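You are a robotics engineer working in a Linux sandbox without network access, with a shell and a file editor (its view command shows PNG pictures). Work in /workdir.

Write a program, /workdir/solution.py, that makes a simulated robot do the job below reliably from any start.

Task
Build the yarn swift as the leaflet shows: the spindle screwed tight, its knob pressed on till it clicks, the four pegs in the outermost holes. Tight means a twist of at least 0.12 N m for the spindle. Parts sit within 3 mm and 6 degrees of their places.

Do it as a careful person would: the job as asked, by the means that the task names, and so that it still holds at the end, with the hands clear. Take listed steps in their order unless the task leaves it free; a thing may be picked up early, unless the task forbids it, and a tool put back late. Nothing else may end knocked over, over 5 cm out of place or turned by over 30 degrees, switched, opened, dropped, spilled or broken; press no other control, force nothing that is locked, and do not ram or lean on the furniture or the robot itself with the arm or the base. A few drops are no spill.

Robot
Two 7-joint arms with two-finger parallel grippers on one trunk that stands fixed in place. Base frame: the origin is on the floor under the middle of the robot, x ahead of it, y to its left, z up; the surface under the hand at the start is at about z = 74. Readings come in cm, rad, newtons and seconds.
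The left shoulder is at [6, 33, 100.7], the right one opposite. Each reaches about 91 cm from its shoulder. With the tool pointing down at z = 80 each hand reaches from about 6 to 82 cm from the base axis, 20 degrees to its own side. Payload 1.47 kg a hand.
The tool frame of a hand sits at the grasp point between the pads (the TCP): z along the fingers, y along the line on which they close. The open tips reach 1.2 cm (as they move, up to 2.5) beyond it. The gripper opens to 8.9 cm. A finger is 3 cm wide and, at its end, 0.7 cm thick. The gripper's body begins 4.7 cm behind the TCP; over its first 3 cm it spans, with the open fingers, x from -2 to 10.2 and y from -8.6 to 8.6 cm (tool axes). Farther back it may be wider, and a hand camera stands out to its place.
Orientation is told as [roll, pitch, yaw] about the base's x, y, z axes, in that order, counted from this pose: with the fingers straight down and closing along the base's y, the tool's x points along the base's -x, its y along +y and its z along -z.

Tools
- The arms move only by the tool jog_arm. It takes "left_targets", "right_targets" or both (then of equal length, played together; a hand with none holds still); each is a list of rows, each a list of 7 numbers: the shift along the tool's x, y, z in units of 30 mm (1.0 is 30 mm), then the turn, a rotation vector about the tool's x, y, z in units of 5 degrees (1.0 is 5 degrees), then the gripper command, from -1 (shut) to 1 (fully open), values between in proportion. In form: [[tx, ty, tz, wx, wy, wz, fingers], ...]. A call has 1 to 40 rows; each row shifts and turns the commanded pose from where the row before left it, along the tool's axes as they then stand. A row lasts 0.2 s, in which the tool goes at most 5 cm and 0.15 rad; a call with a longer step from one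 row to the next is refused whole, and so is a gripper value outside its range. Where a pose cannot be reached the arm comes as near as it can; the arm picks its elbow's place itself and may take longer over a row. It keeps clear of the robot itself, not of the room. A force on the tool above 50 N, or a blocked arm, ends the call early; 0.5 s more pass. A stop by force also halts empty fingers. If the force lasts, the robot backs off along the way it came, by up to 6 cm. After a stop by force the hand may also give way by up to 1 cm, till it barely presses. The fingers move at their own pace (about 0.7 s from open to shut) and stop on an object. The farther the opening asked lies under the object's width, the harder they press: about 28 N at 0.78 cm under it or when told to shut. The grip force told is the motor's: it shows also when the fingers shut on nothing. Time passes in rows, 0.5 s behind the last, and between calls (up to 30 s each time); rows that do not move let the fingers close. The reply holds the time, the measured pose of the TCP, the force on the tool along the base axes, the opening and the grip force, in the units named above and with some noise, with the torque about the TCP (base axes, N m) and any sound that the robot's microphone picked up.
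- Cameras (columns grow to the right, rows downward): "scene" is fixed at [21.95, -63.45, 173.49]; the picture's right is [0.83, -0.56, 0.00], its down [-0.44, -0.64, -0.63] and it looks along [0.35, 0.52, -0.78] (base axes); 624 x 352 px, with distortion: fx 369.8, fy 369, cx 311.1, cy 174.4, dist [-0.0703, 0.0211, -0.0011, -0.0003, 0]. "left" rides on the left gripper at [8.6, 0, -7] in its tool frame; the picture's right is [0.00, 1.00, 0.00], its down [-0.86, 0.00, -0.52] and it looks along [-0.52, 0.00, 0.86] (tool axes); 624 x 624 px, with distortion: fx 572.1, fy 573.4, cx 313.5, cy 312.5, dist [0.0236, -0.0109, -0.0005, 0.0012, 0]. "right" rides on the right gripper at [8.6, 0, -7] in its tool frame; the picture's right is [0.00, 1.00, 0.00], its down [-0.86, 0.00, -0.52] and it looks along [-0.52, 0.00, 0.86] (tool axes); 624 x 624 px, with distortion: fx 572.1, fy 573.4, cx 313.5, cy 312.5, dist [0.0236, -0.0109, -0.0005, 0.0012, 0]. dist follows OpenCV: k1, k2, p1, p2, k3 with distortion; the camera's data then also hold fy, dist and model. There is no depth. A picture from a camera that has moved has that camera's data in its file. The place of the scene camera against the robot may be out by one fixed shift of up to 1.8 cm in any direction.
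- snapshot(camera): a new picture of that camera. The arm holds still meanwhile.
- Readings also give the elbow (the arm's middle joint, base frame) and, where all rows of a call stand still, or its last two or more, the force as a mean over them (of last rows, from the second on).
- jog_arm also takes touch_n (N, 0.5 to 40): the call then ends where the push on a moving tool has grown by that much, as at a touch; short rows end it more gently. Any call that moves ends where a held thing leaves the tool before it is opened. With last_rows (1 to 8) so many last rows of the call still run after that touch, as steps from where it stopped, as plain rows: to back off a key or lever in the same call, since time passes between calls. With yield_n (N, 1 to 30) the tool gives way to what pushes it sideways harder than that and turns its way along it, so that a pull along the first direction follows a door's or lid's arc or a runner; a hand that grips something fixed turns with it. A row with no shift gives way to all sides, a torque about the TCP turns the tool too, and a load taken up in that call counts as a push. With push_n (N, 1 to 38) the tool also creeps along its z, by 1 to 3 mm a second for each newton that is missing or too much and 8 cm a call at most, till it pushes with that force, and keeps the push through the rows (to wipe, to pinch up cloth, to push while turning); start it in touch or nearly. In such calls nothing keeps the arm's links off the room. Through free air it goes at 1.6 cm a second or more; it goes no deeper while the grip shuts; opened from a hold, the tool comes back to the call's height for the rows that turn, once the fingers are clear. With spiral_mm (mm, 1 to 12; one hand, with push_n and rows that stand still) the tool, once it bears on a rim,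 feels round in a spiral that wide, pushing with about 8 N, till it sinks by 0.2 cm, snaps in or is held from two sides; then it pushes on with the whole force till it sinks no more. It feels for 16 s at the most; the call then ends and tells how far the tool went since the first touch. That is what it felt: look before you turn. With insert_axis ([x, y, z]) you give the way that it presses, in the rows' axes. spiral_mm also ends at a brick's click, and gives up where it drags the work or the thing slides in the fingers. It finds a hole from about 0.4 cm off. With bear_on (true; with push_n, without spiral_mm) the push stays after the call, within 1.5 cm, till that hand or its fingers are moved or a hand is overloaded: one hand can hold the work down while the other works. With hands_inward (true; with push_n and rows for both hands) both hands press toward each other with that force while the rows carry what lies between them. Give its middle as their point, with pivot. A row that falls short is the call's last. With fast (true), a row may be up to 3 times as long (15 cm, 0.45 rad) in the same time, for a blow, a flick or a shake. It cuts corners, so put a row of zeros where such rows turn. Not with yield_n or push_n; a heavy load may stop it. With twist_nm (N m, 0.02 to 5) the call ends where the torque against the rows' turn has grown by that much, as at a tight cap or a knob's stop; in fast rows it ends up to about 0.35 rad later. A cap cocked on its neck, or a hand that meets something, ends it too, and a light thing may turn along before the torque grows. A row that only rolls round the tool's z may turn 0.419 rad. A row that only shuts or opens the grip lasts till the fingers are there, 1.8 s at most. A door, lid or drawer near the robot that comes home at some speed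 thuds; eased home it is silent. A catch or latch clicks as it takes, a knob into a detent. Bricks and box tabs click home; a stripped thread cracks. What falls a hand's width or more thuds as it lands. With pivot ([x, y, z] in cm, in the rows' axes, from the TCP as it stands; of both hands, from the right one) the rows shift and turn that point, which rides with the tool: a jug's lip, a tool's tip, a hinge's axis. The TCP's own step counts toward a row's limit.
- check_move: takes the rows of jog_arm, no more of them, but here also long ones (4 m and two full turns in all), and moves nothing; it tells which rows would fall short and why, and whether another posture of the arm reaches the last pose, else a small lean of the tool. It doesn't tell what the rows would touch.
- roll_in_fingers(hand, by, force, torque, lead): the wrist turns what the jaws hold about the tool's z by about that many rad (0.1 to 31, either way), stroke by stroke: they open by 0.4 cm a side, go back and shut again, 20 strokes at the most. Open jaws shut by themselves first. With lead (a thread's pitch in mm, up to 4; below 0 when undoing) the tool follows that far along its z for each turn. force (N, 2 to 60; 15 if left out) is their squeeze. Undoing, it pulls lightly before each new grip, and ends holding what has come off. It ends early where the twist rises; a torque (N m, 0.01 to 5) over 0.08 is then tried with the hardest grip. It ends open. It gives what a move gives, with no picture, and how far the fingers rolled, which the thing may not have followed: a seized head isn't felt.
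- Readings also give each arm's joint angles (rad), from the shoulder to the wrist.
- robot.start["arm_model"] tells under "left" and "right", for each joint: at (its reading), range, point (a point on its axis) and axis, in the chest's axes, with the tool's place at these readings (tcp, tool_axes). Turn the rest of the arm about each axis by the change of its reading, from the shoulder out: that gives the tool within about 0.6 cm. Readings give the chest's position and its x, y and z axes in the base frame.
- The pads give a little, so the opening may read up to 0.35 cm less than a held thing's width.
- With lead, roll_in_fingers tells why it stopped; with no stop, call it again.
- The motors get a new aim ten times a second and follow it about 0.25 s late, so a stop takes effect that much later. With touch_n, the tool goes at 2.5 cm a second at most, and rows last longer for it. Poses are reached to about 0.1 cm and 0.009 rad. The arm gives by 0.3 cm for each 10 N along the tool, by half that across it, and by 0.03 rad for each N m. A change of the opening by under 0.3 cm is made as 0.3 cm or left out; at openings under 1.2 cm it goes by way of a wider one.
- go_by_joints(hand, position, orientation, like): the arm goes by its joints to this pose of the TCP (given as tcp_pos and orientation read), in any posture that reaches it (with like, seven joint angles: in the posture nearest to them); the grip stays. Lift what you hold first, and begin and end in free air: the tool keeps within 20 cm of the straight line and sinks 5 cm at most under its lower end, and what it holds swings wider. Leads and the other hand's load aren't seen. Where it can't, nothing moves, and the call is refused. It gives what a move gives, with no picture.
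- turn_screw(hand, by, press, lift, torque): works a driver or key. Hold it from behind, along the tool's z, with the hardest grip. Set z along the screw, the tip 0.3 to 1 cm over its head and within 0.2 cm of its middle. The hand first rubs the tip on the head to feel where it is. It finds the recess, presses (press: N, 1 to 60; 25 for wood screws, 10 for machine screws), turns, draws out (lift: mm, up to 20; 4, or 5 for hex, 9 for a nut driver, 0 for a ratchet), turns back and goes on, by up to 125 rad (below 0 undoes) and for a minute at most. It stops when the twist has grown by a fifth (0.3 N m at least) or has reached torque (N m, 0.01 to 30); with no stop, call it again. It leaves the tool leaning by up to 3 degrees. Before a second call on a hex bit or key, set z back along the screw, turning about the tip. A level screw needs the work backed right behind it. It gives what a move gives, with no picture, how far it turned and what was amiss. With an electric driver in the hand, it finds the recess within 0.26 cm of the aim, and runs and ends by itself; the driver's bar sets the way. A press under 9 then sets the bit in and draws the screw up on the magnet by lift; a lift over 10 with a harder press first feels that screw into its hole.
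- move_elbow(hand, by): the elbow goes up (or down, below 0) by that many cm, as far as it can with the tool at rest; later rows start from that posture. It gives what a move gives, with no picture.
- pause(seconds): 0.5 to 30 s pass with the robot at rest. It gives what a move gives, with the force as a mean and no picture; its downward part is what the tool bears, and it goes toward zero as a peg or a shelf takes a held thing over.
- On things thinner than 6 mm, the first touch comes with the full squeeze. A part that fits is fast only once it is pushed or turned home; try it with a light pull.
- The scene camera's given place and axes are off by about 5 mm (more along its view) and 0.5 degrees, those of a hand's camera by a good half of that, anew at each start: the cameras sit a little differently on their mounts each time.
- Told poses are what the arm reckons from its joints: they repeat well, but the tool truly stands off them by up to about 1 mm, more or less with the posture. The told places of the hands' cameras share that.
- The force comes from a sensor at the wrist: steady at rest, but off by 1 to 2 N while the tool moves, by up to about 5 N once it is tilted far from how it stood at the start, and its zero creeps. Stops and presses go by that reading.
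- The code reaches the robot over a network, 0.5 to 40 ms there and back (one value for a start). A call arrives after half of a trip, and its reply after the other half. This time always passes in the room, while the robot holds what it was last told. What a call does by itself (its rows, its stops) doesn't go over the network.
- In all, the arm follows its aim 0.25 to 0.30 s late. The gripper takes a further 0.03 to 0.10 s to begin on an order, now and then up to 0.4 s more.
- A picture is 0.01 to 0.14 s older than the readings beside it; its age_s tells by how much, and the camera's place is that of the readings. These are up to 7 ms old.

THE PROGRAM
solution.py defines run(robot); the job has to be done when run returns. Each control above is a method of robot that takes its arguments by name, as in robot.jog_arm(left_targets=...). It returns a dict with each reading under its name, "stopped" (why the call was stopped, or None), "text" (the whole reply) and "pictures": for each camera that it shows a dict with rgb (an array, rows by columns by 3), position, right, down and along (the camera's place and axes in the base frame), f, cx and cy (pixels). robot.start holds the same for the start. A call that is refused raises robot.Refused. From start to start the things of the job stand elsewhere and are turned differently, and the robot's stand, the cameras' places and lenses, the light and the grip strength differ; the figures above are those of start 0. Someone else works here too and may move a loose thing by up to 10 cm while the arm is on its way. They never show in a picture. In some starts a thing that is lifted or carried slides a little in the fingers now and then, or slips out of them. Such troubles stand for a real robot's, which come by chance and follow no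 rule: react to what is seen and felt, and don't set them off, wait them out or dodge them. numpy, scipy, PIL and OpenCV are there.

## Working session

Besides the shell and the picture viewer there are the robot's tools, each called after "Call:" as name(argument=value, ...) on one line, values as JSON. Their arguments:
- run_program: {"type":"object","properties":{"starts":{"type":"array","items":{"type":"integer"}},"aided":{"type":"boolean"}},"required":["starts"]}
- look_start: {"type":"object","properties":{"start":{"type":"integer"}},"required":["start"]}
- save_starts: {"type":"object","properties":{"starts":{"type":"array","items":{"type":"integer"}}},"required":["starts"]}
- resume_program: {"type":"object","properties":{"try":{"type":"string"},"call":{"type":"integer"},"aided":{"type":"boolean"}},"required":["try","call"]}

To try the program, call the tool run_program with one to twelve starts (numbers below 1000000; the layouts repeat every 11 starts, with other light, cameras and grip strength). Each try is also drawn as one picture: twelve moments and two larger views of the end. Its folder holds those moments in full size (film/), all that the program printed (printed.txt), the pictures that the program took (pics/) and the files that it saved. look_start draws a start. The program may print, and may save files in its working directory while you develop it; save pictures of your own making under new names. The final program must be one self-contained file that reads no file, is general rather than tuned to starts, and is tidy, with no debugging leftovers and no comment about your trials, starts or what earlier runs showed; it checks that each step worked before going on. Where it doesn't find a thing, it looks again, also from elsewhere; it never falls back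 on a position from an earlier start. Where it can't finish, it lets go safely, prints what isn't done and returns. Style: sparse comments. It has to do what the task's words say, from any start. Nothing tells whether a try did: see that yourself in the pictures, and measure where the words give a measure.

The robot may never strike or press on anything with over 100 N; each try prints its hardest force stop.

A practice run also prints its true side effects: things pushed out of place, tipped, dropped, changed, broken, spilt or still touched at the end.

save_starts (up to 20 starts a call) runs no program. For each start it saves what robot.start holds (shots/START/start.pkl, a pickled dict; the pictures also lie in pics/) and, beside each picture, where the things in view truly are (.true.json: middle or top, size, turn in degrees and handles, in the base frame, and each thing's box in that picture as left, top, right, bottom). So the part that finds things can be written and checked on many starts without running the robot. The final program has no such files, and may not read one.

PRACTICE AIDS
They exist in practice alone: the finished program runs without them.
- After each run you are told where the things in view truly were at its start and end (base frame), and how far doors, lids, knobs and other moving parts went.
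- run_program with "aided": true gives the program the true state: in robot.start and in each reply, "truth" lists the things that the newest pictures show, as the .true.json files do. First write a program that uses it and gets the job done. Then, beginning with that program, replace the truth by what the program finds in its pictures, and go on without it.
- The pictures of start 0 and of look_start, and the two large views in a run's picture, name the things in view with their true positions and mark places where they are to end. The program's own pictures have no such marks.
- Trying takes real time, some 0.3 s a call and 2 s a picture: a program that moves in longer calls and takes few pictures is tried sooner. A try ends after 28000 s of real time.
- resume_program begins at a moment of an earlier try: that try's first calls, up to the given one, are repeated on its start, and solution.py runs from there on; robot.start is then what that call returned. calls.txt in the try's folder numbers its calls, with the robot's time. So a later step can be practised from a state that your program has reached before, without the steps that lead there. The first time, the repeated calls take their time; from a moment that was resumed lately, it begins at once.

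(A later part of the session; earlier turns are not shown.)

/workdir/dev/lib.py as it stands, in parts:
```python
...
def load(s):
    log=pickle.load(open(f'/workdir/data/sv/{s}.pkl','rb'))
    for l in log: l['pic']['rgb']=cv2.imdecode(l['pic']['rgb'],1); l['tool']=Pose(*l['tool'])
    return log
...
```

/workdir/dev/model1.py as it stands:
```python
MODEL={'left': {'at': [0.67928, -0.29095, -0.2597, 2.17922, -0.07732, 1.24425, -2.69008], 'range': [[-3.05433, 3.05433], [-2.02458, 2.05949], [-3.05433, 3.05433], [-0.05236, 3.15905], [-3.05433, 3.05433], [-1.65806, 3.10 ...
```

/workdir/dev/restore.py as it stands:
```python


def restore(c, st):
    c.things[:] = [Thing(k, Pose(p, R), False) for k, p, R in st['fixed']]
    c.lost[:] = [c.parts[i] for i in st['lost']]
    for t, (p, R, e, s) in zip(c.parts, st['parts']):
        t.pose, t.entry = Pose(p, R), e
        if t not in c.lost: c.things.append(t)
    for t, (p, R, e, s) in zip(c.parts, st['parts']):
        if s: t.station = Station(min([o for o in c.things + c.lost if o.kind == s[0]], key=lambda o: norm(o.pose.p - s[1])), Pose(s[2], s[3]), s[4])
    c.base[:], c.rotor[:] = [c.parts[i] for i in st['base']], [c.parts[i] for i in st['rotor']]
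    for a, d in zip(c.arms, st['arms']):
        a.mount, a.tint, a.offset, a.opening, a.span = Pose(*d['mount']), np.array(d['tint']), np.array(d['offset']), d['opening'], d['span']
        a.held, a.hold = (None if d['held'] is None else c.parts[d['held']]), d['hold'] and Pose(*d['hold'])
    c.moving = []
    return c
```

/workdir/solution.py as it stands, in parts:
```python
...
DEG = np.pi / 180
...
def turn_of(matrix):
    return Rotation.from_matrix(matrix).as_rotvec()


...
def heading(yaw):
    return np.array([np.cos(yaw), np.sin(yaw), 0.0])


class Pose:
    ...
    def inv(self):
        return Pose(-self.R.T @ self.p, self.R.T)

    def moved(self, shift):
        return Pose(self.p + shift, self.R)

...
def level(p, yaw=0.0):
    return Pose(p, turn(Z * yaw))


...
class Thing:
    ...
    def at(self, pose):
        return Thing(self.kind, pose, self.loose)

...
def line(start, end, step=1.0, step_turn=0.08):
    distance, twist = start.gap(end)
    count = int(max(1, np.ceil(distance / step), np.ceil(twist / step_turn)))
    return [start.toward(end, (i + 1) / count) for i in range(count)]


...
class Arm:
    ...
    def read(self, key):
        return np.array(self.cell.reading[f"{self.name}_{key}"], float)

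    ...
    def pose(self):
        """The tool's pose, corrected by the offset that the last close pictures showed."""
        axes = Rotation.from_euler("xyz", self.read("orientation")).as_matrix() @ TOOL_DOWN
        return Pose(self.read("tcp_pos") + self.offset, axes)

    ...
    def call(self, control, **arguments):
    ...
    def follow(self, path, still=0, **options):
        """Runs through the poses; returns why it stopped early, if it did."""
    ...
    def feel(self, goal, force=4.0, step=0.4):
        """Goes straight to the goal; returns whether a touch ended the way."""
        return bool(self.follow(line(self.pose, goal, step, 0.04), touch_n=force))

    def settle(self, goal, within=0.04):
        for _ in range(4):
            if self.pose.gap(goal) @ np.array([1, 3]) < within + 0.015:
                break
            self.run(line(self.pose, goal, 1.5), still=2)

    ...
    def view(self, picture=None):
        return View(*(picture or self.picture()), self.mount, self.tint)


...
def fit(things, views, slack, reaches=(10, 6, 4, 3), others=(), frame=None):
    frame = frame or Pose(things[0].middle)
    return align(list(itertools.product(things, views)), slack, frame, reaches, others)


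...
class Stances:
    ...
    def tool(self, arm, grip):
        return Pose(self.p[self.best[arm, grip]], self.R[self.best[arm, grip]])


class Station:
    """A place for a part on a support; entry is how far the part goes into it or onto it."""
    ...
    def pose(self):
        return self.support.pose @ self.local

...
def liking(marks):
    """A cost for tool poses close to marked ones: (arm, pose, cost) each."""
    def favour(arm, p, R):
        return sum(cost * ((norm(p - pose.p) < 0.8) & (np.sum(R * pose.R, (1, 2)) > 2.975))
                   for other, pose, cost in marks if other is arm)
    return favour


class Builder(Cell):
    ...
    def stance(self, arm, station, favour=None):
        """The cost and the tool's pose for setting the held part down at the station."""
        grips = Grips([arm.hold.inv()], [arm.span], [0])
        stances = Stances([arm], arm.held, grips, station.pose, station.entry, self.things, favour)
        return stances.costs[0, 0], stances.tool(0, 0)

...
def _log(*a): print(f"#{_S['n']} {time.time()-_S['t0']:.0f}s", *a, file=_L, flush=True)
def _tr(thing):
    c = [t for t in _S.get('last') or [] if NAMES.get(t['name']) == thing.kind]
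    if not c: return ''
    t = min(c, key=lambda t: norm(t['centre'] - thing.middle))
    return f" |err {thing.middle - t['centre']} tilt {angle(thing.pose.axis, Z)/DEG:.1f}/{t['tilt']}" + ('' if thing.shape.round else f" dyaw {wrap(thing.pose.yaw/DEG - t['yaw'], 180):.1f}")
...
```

View /workdir/v/a.png

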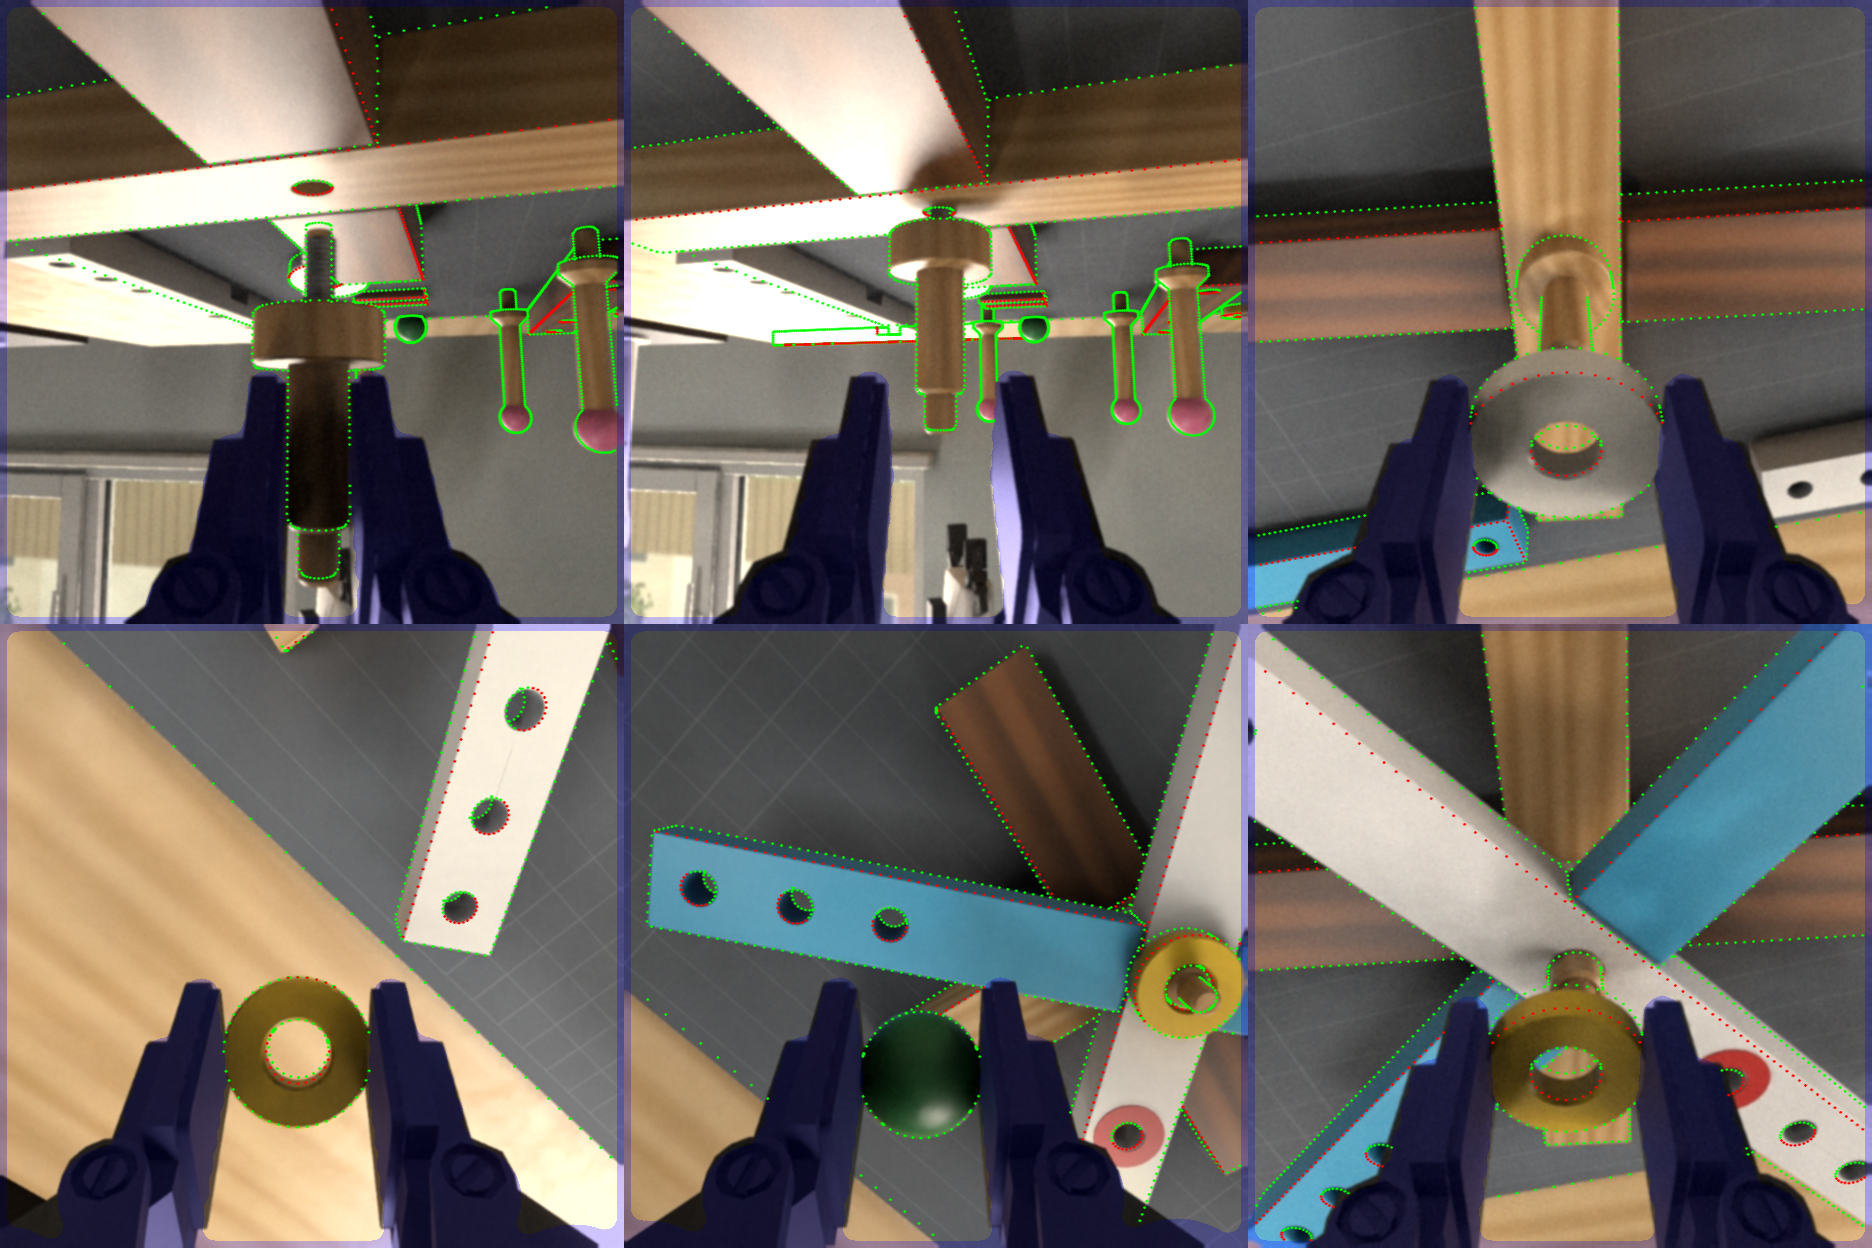

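```bash
cd /workdir; cat > dev/build.py <<'EOF'
import glob,sys,pickle,base64
args=sys.argv[1:]
s=''.join(open(f).read() for f in sorted(glob.glob('/workdir/src/*.py')))
for f in args:
    if ':' in f:
        run,n=map(int,f.split(':')); d=glob.glob(f'/workdir/runs/{run:03d}_*')[0]
        st=[x for x in pickle.load(open(d+'/states.pkl','rb')) if x['n']<=n][-1]; print('state',st['n'],st['tag'])
        s+=open('/workdir/dev/restore.py').read()+open('/workdir/dev/model1.py').read()+f'''
import base64
_ST=pickle.loads(base64.b64decode({base64.b64encode(pickle.dumps(st))!r}))
def resumed(robot):
    _S['n']={n}; _S['pics']=50
    robot.start=dict(robot.pause(seconds=0.5),arm_model=MODEL)
    return restore(Builder(robot),_ST)
'''
    else: s+=open(f'/workdir/dev/{f}.py').read()
compile(s,'solution.py','exec'); open('/workdir/solution.py','w').write(s); print(len(s.splitlines()),'lines')
EOF
cat > dev/e1.py <<'EOF'
def _run(robot):
    c=resumed(robot); a=c.arms[0]; np.set_printoptions(precision=3)
    st=Station(c.parts[12],level([0,0,4.1],np.pi/4),3.6)
    seat=c.stance(a,st,liking([(a,a.pose.moved(-4.6*Z),-3)]))[1]
    def raw(shift,n=1,still=0,**o):
        s=np.array(shift,float)@a.pose.R/3/n
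        return a.call('jog_arm',left_targets=[[*map(float,s),0,0,0,-1]]*n+[[0,0,0,0,0,0,-1]]*still,**o)
    p0=a.pose.p; cmd=np.zeros(3)
    for sh,n,o in [([0,0,2],2,{}),([0,0,-1.5],2,{}),([0,0,1.5],2,{}),([0,0,-1.5],6,dict(touch_n=3)),([.1,0,0],1,{}),([.1,0,0],1,{}),([-.1,0,0],1,{}),([-.1,0,0],1,{}),([0,.1,0],1,{}),([0,-.1,0],1,{}),([0,0,-.5],2,dict(touch_n=3))]:
        raw(sh,n,**o); cmd=cmd+sh; e=[a.pose.p-p0-cmd]
        for t in (0.6,2): a.call('pause',seconds=t); e.append(a.pose.p-p0-cmd)
        _log('MOVE',sh,*e)
    def rep(tag): _log(tag,'off',a.pose.p-seat.p,'F',a.read('contact_force'),'T',a.read('torque'),'|',c.reading['stopped'])
    def hold():
        h=a.hold; t=a.held.at(None); v=a.view(); t.pose=v.tool@h; fit([t],[v],[.3,.05,.3,.02,.2,.02],(16,10,6,3),frame=v.tool@Pose([0,0,1.8]))
        n=v.tool.inv()@t.pose; _log('   HOLD',n.p-h.p,turn_of(n.R@h.R.T)/DEG,_tr(c.foot))
    centre=np.array([-.11,-.05,0])
    for k,(mode,d) in enumerate([('push',0),('push',2),('wiggle',4),('wiggle',1),('spiral',3),('spiral',5)]):
        aim=seat.moved(centre+.13*heading(d*1.05))
        a.settle(aim.moved(2.95*Z)); a.feel(aim.moved(1.9*Z),2.5,.2); rep(f'== {mode} touch')
        if a.pose.p[2]-seat.p[2]>2.2:
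            if mode=='push': a.feel(a.pose.moved(-.7*Z),7,.1)
            if mode=='wiggle':
                q=a.pose; a.follow([q.moved(.17*min(i/3,1)*heading(i*1.05)-.035*i*Z) for i in range(1,14)]+[q.moved(-.6*Z)],touch_n=7)
            if mode=='spiral': a.follow([],3,push_n=4,spiral_mm=3); _log(c.reading['text'][-400:])
            rep('   then'); hold()
        if a.pose.p[2]-seat.p[2]<2.3: centre=(a.pose.p-seat.p)*[1,1,0]
        a.run(line(a.pose,a.pose.moved((3-a.pose.p[2]+seat.p[2])*Z)))
EOF
python3 dev/build.py wrap 19:225 e1
```

```text
state 225 inspect
1908 lines
```

Call:
resume_program(try="019_start18", call=225, aided=true)

```text
start 18: the program ran to its end; ended at 613 s after 65 calls; force stops 0; side effects: swi arm blue is still touched; picture: runs/020_start18/film.png
truly, at the start (base frame, cm): cross foot middle [66.6, 53.2, 76.0], turned -137.0 degrees; glide washer middle [61.6, -4.1, 75.8], turned 147.0 degrees; blue swift arm middle [52.5, 34.5, 75.8], turned -90.0 degrees; white swift arm middle [52.5, -10.5, 75.8], turned -90.0 degrees; hub disc middle [81.9, -25.3, 75.3], turned 146.0 degrees; skein peg middle [73.6, -2.2, 79.7], turned -179.0 degrees; skein peg middle [60.9, -19.1, 79.7], turned 11.0 degrees; skein peg middle [81.4, -18.1, 79.7], turned 100.0 degrees; skein peg middle [71.4, -16.3, 79.7], turned -10.0 degrees; crank pin middle [67.4, 36.0, 78.0], turned 155.0 degrees; crank grip middle [72.1, 37.3, 76.7], turned -74.0 degrees; spindle middle [69.8, 29.5, 76.2], turned -97.0 degrees; spindle knob middle [63.8, -27.6, 76.1], turned -7.0 degrees; swift foot middle [65.0, 12.0, 76.1], turned -90.0 degrees; swift work board middle [65.0, 12.0, 75.4], turned -90.0 degrees
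truly, at the end (base frame, cm): cross foot middle [65.1, 12.0, 76.1], turned 169.0 degrees; glide washer middle [65.2, 12.0, 78.9], turned -161.0 degrees; blue swift arm middle [65.2, 11.9, 83.2], turned 124.0 degrees; white swift arm middle [52.5, -10.5, 75.8], turned -90.0 degrees; hub disc middle [81.9, -25.3, 75.3], turned 146.0 degrees; skein peg middle [75.5, -18.6, 80.1], turned 172.0 degrees; skein peg middle [60.9, -19.1, 79.7], turned 11.0 degrees; skein peg middle [81.4, -18.1, 79.7], turned 100.0 degrees; skein peg middle [71.4, -16.3, 79.7], turned -10.0 degrees; crank pin middle [67.4, 36.0, 78.0], turned 155.0 degrees; crank grip middle [72.1, 37.3, 76.7], turned -74.0 degrees; spindle middle [65.2, 12.0, 79.2], turned 58.0 degrees; swift foot middle [65.2, 12.0, 76.1], turned -101.0 degrees; swift work board middle [65.0, 12.0, 75.4], turned -90.0 degrees; swift leaflet middle [93.3, 17.7, 87.3], turned -90.0 degrees
calls 290 real 1148 cpu 1
```

```bash
cd /workdir; grep -v "jog_arm" runs/020_start18/log.txt | cut -c1-330; head -1 runs/020_start18/log.txt | cut -c1-100
```

```text
#229 949s MOVE [0, 0, 2] [ 0.05 -0.04  0.04] [ 0.06 -0.02  0.02] [ 0.06 -0.02  0.02]
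#232 957s MOVE [0, 0, -1.5] [ 0.08 -0.02 -0.03] [ 0.07 -0.02  0.02] [ 0.06 -0.02  0.01]
#235 965s MOVE [0, 0, 1.5] [ 0.09 -0.03  0.02] [ 0.09 -0.02 -0.02] [ 0.09 -0.02 -0.02]
#238 974s MOVE [0, 0, -1.5] [ 0.06  0.   -0.06] [ 0.06 -0.01 -0.02] [ 0.06 -0.01 -0.02]
#241 981s MOVE [0.1, 0, 0] [-0.04 -0.01 -0.02] [-0.04 -0.01 -0.02] [-0.04 -0.01 -0.02]
#244 988s MOVE [0.1, 0, 0] [ 0.    0.01 -0.04] [ 0.   -0.01  0.  ] [ 0.   -0.01  0.  ]
#247 996s MOVE [-0.1, 0, 0] [ 0.1  -0.01  0.  ] [ 0.1  -0.01  0.  ] [ 0.1  -0.01  0.  ]
#250 1003s MOVE [-0.1, 0, 0] [ 0.05 -0.04 -0.03] [ 0.05 -0.04 -0.02] [ 0.05 -0.04 -0.02]
#253 1010s MOVE [0, 0.1, 0] [ 0.03  0.02 -0.06] [ 0.04 -0.02  0.  ] [ 0.04 -0.02 -0.01]
#256 1017s MOVE [0, -0.1, 0] [ 0.06 -0.07 -0.07] [ 0.06 -0.06 -0.04] [ 0.06 -0.06 -0.05]
#259 1024s MOVE [0, 0, -0.5] [ 0.02 -0.04 -0.06] [ 0.04 -0.04  0.01] [ 0.04 -0.04  0.01]
#263 1038s == push touch off [ 0.041 -0.035  1.87 ] F [ 0.   0.1 -1.2] T [-0.04  0.01  0.03] | None
#266 1049s == push touch off [0.031 0.035 2.52 ] F [ 0.6 -0.5  0. ] T [0.01 0.04 0.03] | stopped in row 5 (left hand): the force on the tool changed by as much as was asked; the commanded pose now lies on the row's line, as far along as the tool got
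#267 1061s    then off [0.031 0.055 2.53 ] F [ 0.4 -1.1  0.6] T [0.02 0.06 0.04] | stopped in row 8 (left hand): the force on the tool changed by as much as was asked; the commanded pose now lies on the row's line, as far along as the tool got
#268 1062s    truth cross foot [65.1, 12.1, 76.1] tilt 0
#268 1062s    truth glide washer [65.1, 12.0, 78.9] tilt 0
#268 1062s    truth blue swift arm [65.2, 12.2, 82.8] tilt 0
#268 1062s    truth white swift arm [52.5, -10.5, 75.8] tilt 0
#268 1062s    truth hub disc [81.9, -25.3, 75.3] tilt 0
#268 1062s    truth skein peg [75.5, -18.6, 80.1] tilt 0
#268 1062s    truth skein peg [60.9, -19.1, 79.7] tilt 0
#268 1062s    truth skein peg [81.4, -18.1, 79.7] tilt 0
#268 1062s    truth skein peg [71.4, -16.3, 79.7] tilt 0
#268 1062s    truth crank pin [67.4, 36.0, 78.0] tilt 0
#268 1062s    truth crank grip [72.1, 37.3, 76.7] tilt 0
#268 1062s    truth spindle [65.1, 12.0, 79.2] tilt 0
#268 1062s    truth spindle knob [63.8, -27.6, 76.1] tilt 0
#268 1062s    truth swift foot [65.1, 12.0, 76.1] tilt 0
#268 1062s    truth swift work board [65.0, 12.0, 75.4] tilt 0
#268 1062s    truth swift leaflet [93.3, 17.7, 87.3] tilt 0
#268 1062s    HOLD [0.005 0.016 0.005] [-0.029  0.063 -0.177]  |err [-0.071  0.289 -0.008] tilt 0.0/0 dyaw -0.1
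#271 1073s == wiggle touch off [-0.019 -0.175  1.92 ] F [ 0.7  0.6 -1.1] T [-0.07  0.08  0.02] | None
#275 1085s == wiggle touch off [ 0.061 -0.075  1.88 ] F [ 0.7  0.2 -1.3] T [-0.03  0.08  0.02] | None
#281 1100s == spiral touch off [-0.079 -0.115  1.88 ] F [ 0.2  0.6 -1.4] T [-0.08  0.02  0.03] | None
#287 1114s == spiral touch off [-0.009 -0.235  2.55 ] F [ 0.1  0.7 -0.3] T [0.   0.08 0.03] | stopped in row 5 (left hand): the force on the tool changed by as much as was asked; the commanded pose now lies on the row's line, as far along as the tool got
#288 1143s 312, -0.024]
right_elbow: [13.3, -36.6, 129.29]
left joints allow a turn about the tool's z of: [2.793, -4.014]
the left tool went since the first touch: [-0.01, -0.06, -2.59]
chest position: [0.02, 0.0, 100.69]
chest axes: [[1.0, 0.0, 0.0], [0.0, 1.0, 0.0], [0.0, 0.0, 1.0]]
stopped in row 3 (left hand): it sank and bears again, or is held from two sides; the commanded pose is now the measured one
#288 1143s    then off [-0.009 -0.255 -0.07 ] F [0.4 0.9 0.2] T [-0.06  0.05  0.02] | stopped in row 3 (left hand): it sank and bears again, or is held from two sides; the commanded pose is now the measured one
#289 1144s    truth blue swift arm [65.2, 11.9, 80.2] tilt 0
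#289 1144s    HOLD [0.007 0.014 0.004] [ 0.037  0.055 -0.199]  |err [-0.171  0.289 -0.008] tilt 0.0/0 dyaw -0.1
#290 1148s END pics 52 cpu 1
#229 949s MOVE [0, 0, 2] [ 0.05 -0.04  0.04] [ 0.06 -0.02  0.02] [ 0.06 -0.02  0.02]
```

```bash
cd /workdir && wc -l src/* && cat src/a_head* src/b_shapes* src/c_world*
```

```text
  103 src/a_head.py
  210 src/b_shapes.py
   74 src/c_world.py
  217 src/d_arm.py
  209 src/e_sight.py
  269 src/f_find.py
  199 src/g_plan.py
  224 src/h_cell.py
  276 src/i_job.py
 1781 total
"""Builds the yarn swift of the leaflet with two arms and their hand cameras. Lengths are in cm."""
import copy
import functools
import itertools

import cv2
import numpy as np
from scipy.optimize import linprog
from scipy.spatial.transform import Rotation

DEG = np.pi / 180
X, Y, Z = np.eye(3)
TOOL_DOWN = np.diag([-1.0, 1.0, -1.0])
TABLE, BOARD_TOP = 74.0, 74.9
TABLE_MIDDLE, TABLE_HALF = np.array([65.0, 0.0]), np.array([36.0, 66.0])
OPEN, LINK_RADIUS = 8.9, 6.0
LIKELY, SURE = 0.3, 0.55


# ---------------------------------------------------------------- geometry

def unit(v):
    return v / np.maximum(np.linalg.norm(v, axis=-1, keepdims=True), 1e-12)


def norm(v):
    return np.linalg.norm(v, axis=-1)


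def turn(vector):
    return Rotation.from_rotvec(vector).as_matrix()


def turn_of(matrix):
    return Rotation.from_matrix(matrix).as_rotvec()


def angle(a, b):
    return np.arccos(np.clip(np.sum(unit(a) * unit(b), axis=-1), -1, 1))


def swing(a, b):
    """The shortest turn that takes direction a to b."""
    axis = np.cross(a, b)
    if norm(axis) < 1e-9:
        axis = np.cross(a, X if abs(a[0]) < 0.9 else Y)
    return turn(unit(axis) * angle(a, b))


def wrap(a, period=2 * np.pi):
    return (a + period / 2) % period - period / 2


def heading(yaw):
    return np.array([np.cos(yaw), np.sin(yaw), 0.0])


class Pose:
    def __init__(self, p=(0, 0, 0), R=None):
        self.p = np.array(p, float)
        self.R = np.eye(3) if R is None else np.array(R, float)

    def __matmul__(self, other):
        return Pose(self(other.p), self.R @ other.R)

    def __call__(self, points):
        return np.asarray(points) @ self.R.T + self.p

    def local(self, points):
        return (np.asarray(points) - self.p) @ self.R

    def inv(self):
        return Pose(-self.R.T @ self.p, self.R.T)

    def moved(self, shift):
        return Pose(self.p + shift, self.R)

    def back(self, distance):
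        return self.moved(-distance * self.axis)

    def turned(self, R, about):
        return Pose(about + R @ (self.p - about), R @ self.R)

    def toward(self, other, share):
        return Pose(self.p + share * (other.p - self.p), turn(share * turn_of(other.R @ self.R.T)) @ self.R)

    def gap(self, other):
        return norm(self.p - other.p), norm(turn_of(self.R @ other.R.T))

    @property
    def axis(self):
        return self.R[:, 2]

    @property
    def yaw(self):
        return np.arctan2(self.R[1, 0], self.R[0, 0])


def level(p, yaw=0.0):
    return Pose(p, turn(Z * yaw))


CAMERA = Pose([8.64, 0, -7], turn(-Y * np.arcsin(0.51716)) @ turn(Z * np.pi / 2))


# ---------------------------------------------------------------- shapes

class Solid:
    """A shape made from a flat outline (counter-clockwise), with its edges, skin and distance field."""
    CELL = 0.025

    def __init__(self, outline, paints):
        self.outline = np.array(outline, float)
        count = len(self.outline)
        self.paints = [paints] * count if isinstance(paints, str) else paints
        self.runs = np.roll(self.outline, -1, 0) - self.outline
        self.normals = unit(self.runs[:, ::-1] * [1, -1])
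        before = np.roll(self.normals, 1, 0)
        self.convex = before[:, 0] * self.normals[:, 1] - before[:, 1] * self.normals[:, 0] > 1e-6
        self._edges, self._skin = [], []

    def add_edges(self, points, tangent, one, other, paint):
        rows = np.broadcast_arrays(points, tangent, one, other)
        self._edges.append([r.reshape(-1, 3) for r in rows] + [np.full(rows[0].size // 3, PAINTS.index(paint))])

    def add_skin(self, points, normal, paint):
        rows = np.broadcast_arrays(points, normal)
        self._skin.append([r.reshape(-1, 3) for r in rows] + [np.full(rows[0].size // 3, PAINTS.index(paint))])

    def along(self, i, spacing):
        count = int(np.ceil(norm(self.runs[i]) / spacing))
        return self.outline[i] + self.runs[i] * ((np.arange(count) + 0.5) / count)[:, None]

    def finish(self, outlines):
        self.points, self.tangents, self.one, self.other, self.paint = map(np.concatenate, zip(*self._edges))
        self.skin, self.skin_normals, self.skin_paint = map(np.concatenate, zip(*self._skin))
        self.sharp = np.sum(self.one * self.other, 1) < 0.5
        self.low, self.high = self.points.min(0), self.points.max(0)
        self.middle, self.radius = (self.low + self.high) / 2, norm(self.high - self.low) / 2
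        self.corners = np.array(list(itertools.product(*zip(self.low, self.high))))
        corners = np.concatenate(outlines)
        self.origin = corners.min(0) - 1.5
        mask = np.zeros(np.ceil((corners.max(0) + 1.5 - self.origin) / self.CELL).astype(int)[::-1], np.uint8)
        for outline in outlines:
            cv2.fillPoly(mask, [np.round((outline - self.origin) / self.CELL * 16).astype(np.int32)], 1, shift=4)
        outside, inside = (cv2.distanceTransform(m, cv2.DIST_L2, 5) for m in (1 - mask, mask))
        self.field = (outside - inside + mask) * self.CELL

    def balls(self):
        """Balls (x, y, z, radius) that cover the solid."""
        counts = np.ceil((self.high - self.low) / (0.7 if self.round else 1.1)).astype(int)
        cell = (self.high - self.low) / counts
        centres = self.low + cell * (np.indices(counts).reshape(3, -1).T + 0.5)
        centres = centres[self.distance(centres) < 0.3 * cell.max()]
        return np.c_[centres, np.full(len(centres), 0.7 * cell.max())]

    def flat_distance(self, a, b):
        cell = (np.stack([a, b], -1) - self.origin) / self.CELL
        near = np.clip(np.round(cell), 0, np.array(self.field.shape[::-1]) - 1).astype(int)
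        beyond = np.maximum(norm(cell - near) - 1, 0) * self.CELL
        return self.field[near[..., 1], near[..., 0]] + beyond

    def contour(self, eye, creases=True):
        """Which edge samples may show from the eye, and which of those lie on the silhouette."""
        sight = eye - self.points
        one, other = np.sum(sight * self.one, 1) > 0, np.sum(sight * self.other, 1) > 0
        index = np.flatnonzero((one != other) | (one & self.sharp & creases))
        return index, (one != other)[index]

    def hides(self, points, eye, margin):
        """Whether the solid, grown by margin, lies between the points and the eye."""
        ray = unit(eye - points) + 1e-9
        a, b = (self.low - 0.2 - points) / ray, (self.high + 0.2 - points) / ray
        enter = np.maximum(np.minimum(a, b).max(1), 0.1 + 3 * max(margin, 0))
        leave = np.minimum(np.maximum(a, b).min(1), norm(eye - points))
        hidden = np.zeros(len(points), bool)
        i = np.flatnonzero(leave > enter)
        if len(i):
            steps = enter[i, None] + (leave - enter)[i, None] * np.linspace(0, 1, 20)
            hidden[i] = (self.distance(points[i, None] + ray[i, None] * steps[..., None]) < margin).any(1)
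        return hidden


class Lathe(Solid):
    """An outline of (radius, height) spun about z."""
    round = True

    def __init__(self, outline, paints, facets=48):
        super().__init__(outline, paints)
        phi = np.arange(facets) * 2 * np.pi / facets

        def spin(flat, at):
            flat = np.atleast_2d(flat)[:, None]
            return np.stack(np.broadcast_arrays(flat[..., 0] * np.cos(at), flat[..., 0] * np.sin(at), flat[..., 1]), -1)

        half = np.pi / facets
        for i, (corner, run, normal) in enumerate(zip(self.outline, self.runs, self.normals)):
            if corner[0] > 0 and self.convex[i]:
                at = phi if corner[0] > 0.75 else phi[::2]
                self.add_edges(spin(corner, at), spin([1, 0], at + np.pi / 2), spin(self.normals[i - 1], at),
                               spin(normal, at), self.paints[i])
            if corner[0] + run[0] / 2 > 0:
                self.add_skin(spin(self.along(i, 0.35), phi[::3]), spin(normal, phi[::3]), self.paints[i])
                if abs(run[1]) > 0:
                    self.add_edges(spin(self.along(i, 0.15), phi), spin(unit(run), phi), spin(normal, phi - half),
                                   spin(normal, phi + half), self.paints[i])
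        self.finish([self.outline, self.outline * [-1, 1]])

    def distance(self, points):
        return self.flat_distance(np.hypot(points[..., 0], points[..., 1]), points[..., 2])


class Prism(Solid):
    """An outline in (x, z) drawn out along y, with bores (x, radius, bottom, top) along z."""
    round = False

    def __init__(self, outline, width, paint, bores=(), spacing=0.3):
        super().__init__(outline, paint)
        self.half, self.bores = width / 2, bores

        def lift(flat, y=0.0):
            flat = np.atleast_2d(flat)[:, None]
            return np.stack(np.broadcast_arrays(flat[..., 0], np.atleast_1d(y), flat[..., 1]), -1)

        count = int(np.ceil(width / spacing))
        across = (np.arange(count) + 0.5) * width / count - self.half
        for i, (corner, run, normal) in enumerate(zip(self.outline, self.runs, self.normals)):
            if self.convex[i]:
                self.add_edges(lift(corner, across), Y, lift(self.normals[i - 1]), lift(normal), paint)
            self.add_skin(lift(self.along(i, 2 * spacing), across[::2]), lift(normal), paint)
            for side in (-1, 1):
                self.add_edges(lift(self.along(i, spacing), side * self.half), lift(unit(run)), lift(normal),
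                               side * Y, paint)
                self.add_skin(lift(self.along(i, 2 * spacing) - 0.1 * normal, side * self.half), side * Y, paint)
        out = np.array([heading(a) for a in np.arange(24) * np.pi / 12])
        for x, radius, bottom, top in bores:
            for z, normal in ((bottom, -Z), (top, Z)):
                self.add_edges([x, 0, z] + radius * out, np.cross(Z, out), -out, normal, paint)
        self.finish([self.outline])

    def distance(self, points):
        flat, side = self.flat_distance(points[..., 0], points[..., 2]), np.abs(points[..., 1]) - self.half
        distance = np.hypot(np.maximum(flat, 0), np.maximum(side, 0)) + np.minimum(np.maximum(flat, side), 0)
        for x, radius, _, _ in self.bores:
            distance = np.maximum(distance, radius - np.hypot(points[..., 0] - x, points[..., 1]))
        return distance


def block(length, width, height, paint, bores=(), spacing=0.3):
    outline = [(-length / 2, 0), (length / 2, 0), (length / 2, height), (-length / 2, height)]
    return Prism(outline, width, paint, bores, spacing)


def lap_bar(length, width, height, paint, notch_up, bore, holes=()):
    a, n, h = length / 2, width / 2 + 0.03, height
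    outline = [(-a, 0), (a, 0), (a, h), (n + 0.1, h), (n, h - 0.1), (n, h / 2), (-n, h / 2), (-n, h - 0.1),
               (-n - 0.1, h), (-a, h)]
    if not notch_up:
        outline = [(-x, h - z) for x, z in outline]
    bores = [(0, bore, 0, h / 2) if notch_up else (0, bore, h / 2, h)] + [(x, 0.54, 0, h) for x in holes]
    return Prism(outline, width, paint, bores)


def ring(outer, inner, height, paint):
    return Lathe([(inner, 0), (outer, 0), (outer, height), (inner, height)], paint)


def dome(radius, centre, start, count):
    return [(radius * np.sin(a), centre + radius * np.cos(a)) for a in np.linspace(start, 0, count)]


# The least and the most of log(red / green), log(blue / green) and log brightness against the grey board.
COLOURS = {
    "wood": [(0.15, -0.47, 0.0), (0.29, -0.24, 1.4)],
    "dark": [(0.22, -0.42, -0.9), (0.46, -0.14, 0.5)],
    "blue": [(-0.75, 0.06, -0.9), (-0.3, 0.26, 1.4)],
    "white": [(-0.04, -0.13, 0.45), (0.09, 0.03, 1.4)],
    "yellow": [(0.05, -1.3, 0.0), (0.25, -0.68, 1.4)],
    "green": [(-0.8, -0.65, -0.8), (-0.38, -0.35, 0.9)],
    "pink": [(0.36, 0.05, 0.0), (0.68, 0.22, 1.4)],
    "red": [(0.65, -0.3, -0.6), (1.4, 0.0, 1.2)],
    "grey": [(-0.05, -0.06, -0.6), (0.05, 0.06, 0.35)],
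    "steel": [(-0.06, -0.12, -0.8), (0.1, 0.06, 1.2)],
}
PAINTS = list(COLOURS)
PEG_HOLE, CRANK_HOLE, KNOB_CENTRE = 15.5, 6.0, 0.9 * Z
ARM_HOLES = [side * (PEG_HOLE - 3 * i) for side in (-1, 1) for i in range(3)]
SHAPES = {
    "foot": lap_bar(23, 3.6, 2.4, "dark", True, 0.4),
    "cross foot": lap_bar(23, 3.6, 2.4, "wood", False, 0.45),
    "blue arm": lap_bar(34, 3, 1.8, "blue", True, 0.73, ARM_HOLES),
    "white arm": lap_bar(34, 3, 1.8, "white", False, 0.73, ARM_HOLES + [CRANK_HOLE]),
    "washer": ring(2.07, 0.73, 0.8, "white"),
    "hub disc": ring(1.7, 0.73, 0.8, "yellow"),
    "spindle": Lathe([(0, 0), (0.3, 0), (0.3, 2.0), (1.42, 2.0), (1.5, 2.08), (1.5, 3.22), (1.42, 3.3), (0.69, 3.3),
                      (0.69, 6.55), (0.58, 6.7), (0.45, 6.7), (0.45, 7.55), (0.35, 7.7), (0, 7.7)],
                     ["steel"] * 2 + ["wood"] * 12),
    "knob": Lathe([(0, 1.2), (0.48, 1.2), (0.48, 0)] + dome(1.4, 0.9, 2.27, 10), "green"),
    "peg": Lathe([(0, 0), (0.38, 0), (0.5, 0.15), (0.5, 1.5), (1.2, 1.5), (1.2, 1.9), (0.65, 2.45)]
                 + dome(1.0, 8.6, 2.43, 9), ["wood"] * 7 + ["pink"] * 9),
    "crank pin": Lathe([(0, 0), (0.38, 0), (0.5, 0.15), (0.5, 1.5), (0.9, 1.5), (0.9, 2.1), (0.4, 2.1), (0.4, 6.05),
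                        (0.3, 6.2), (0, 6.2)], "wood"),
    "crank grip": Lathe([(0.46, 0), (0.8, 0), (1.05, 0.8), (1.05, 2.8), (0.8, 3.6), (0.46, 3.6)], "red"),
    "board": Prism([(-17, -1), (17, -1), (17, 0.9), (-17, 0.9)], 82, "grey", spacing=1.0),
    "long rack": block(22.5, 3.55, 2, "dark", [(x, 0.54, 0, 2) for x in (-9.45, -3.15, 3.15, 9.45)]),
    "short rack": block(10.9, 3.55, 2, "dark", [(3.75, 0.54, 0, 2), (-3.75, 0.45, 0, 2)]),
    "rail": block(4.8, 1, 0.6, "dark"),
    "dowel": Lathe([(0, 0), (0.35, 0), (0.35, 1.1), (0, 1.1)], "dark"),
    "leaflet": Prism([(0, 0), (19.3, 0), (14, 26.5), (13.5, 26.5)], 42, "white", spacing=1.0),
}
FIXTURES = [("long rack", 10.5, -27.45, 90), ("short rack", 10, 23.75, 90), ("dowel", 10, 35.4, 0)]
FIXTURES += [("rail", -1.5, y, 0) for y in (-17.2, -19.8, -26.4, -28.6)]


# ---------------------------------------------------------------- things and room

class Trouble(Exception):
    """A step did not go as planned; the message tells what was seen or felt."""


class Thing:
    def __init__(self, kind, pose, loose=True, shape=None):
        self.kind, self.shape, self.pose, self.loose = kind, shape or SHAPES[kind], pose, loose
        self.entry, self.station = 0.0, None

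    def at(self, pose):
        return Thing(self.kind, pose, self.loose)

    @property
    def middle(self):
        return self.pose(self.shape.middle)


def clearance(centres, radii, things, cap=2.0):
    """The least gap between each set of balls (centres [..., ball, 3]) and the things or the table."""
    radii = np.broadcast_to(radii, centres.shape[:-1])
    gap = np.minimum(centres[..., 2] - TABLE - radii, cap)
    flat = centres.reshape(-1, 3)
    low, high = flat.min(0) - radii.max() - cap, flat.max(0) + radii.max() + cap
    for thing in things:
        box = thing.pose(thing.shape.corners)
        if (box.min(0) > high).any() or (box.max(0) < low).any():
            continue
        near = centres[..., 2] - radii - box[:, 2].max() < gap
        local = thing.pose.local(centres[near])
        gap[near] = np.minimum(gap[near], thing.shape.distance(local) - radii[near])
    return gap.min(-1)


def finger_reach(width):
    """How far the fingertips stand beyond the TCP."""
    return np.sqrt(5.5 ** 2 - (width / 2 - 0.9) ** 2) - 2.94


@functools.lru_cache(None)
def hand_balls(width):
    """Balls (x, y, z, radius) that cover the hand in the tool frame; the fingers' come first."""
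    y, z = width / 2, finger_reach(width)
    finger = [(x, y + 0.35, z - back, 0.35) for x in (-1.22, -0.6, 0, 0.6, 1.22) for back in np.arange(0.33, 4, 0.57)]
    finger += [(x, y + 0.35, z - 0.13, 0.13) for x in (-1.38, 1.38)]
    finger += [(x, y + 0.95, z - back, 0.45) for x in (-0.4, 0.4) for back in (1.4, 2.1, 2.8, 3.5, 4.2)]
    hinge = np.array([y + 1.0, z - 4.8])
    knuckle = np.array([np.interp(width, [0, 4.4, 8.9], at) for at in ([4.7, 6.4, 8.0], [-4.3, -5.3, -6.8])])
    finger += [(x, *(hinge + share * ([2.0, -6.8] - hinge)), 0.7) for x in (-0.9, 0.9) for share in (0, 0.4)]
    finger += [(0, *(hinge + share * (knuckle - hinge)), 1.1) for share in (0.4, 0.7, 1)]
    body = [(x, y, -6.1, 1.7) for x in (-1.1, 1.1) for y in (-4.1, -2, 0, 2, 4.1)]
    body += [(0, y, -9.6, 3.5) for y in (-2.7, 0, 2.7)] + [(0, y, -13.8, 4.2) for y in (-1.9, 1.9)]
    body += [(0, 0, z, 4.7) for z in (-17.5, -21.5, -25.5)]
    body += [(9.0, 0, -8.1, 2.7), (6.3, 0, -10.0, 1.4), (4.5, 0, -11.2, 1.4), (-4.3, 0, -10.2, 2.9)]
    finger = np.array(finger)
    return np.concatenate([finger, finger * [1, -1, 1, 1], body])


def placed(balls, p, R):
    """The centres of balls that ride with many tool poses."""
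    return p[:, None] + balls[..., :3] @ R.transpose(0, 2, 1)


def stack(poses):
    return np.array([pose.p for pose in poses]), np.array([pose.R for pose in poses])


def line(start, end, step=1.0, step_turn=0.08):
    distance, twist = start.gap(end)
    count = int(max(1, np.ceil(distance / step), np.ceil(twist / step_turn)))
    return [start.toward(end, (i + 1) / count) for i in range(count)]
```

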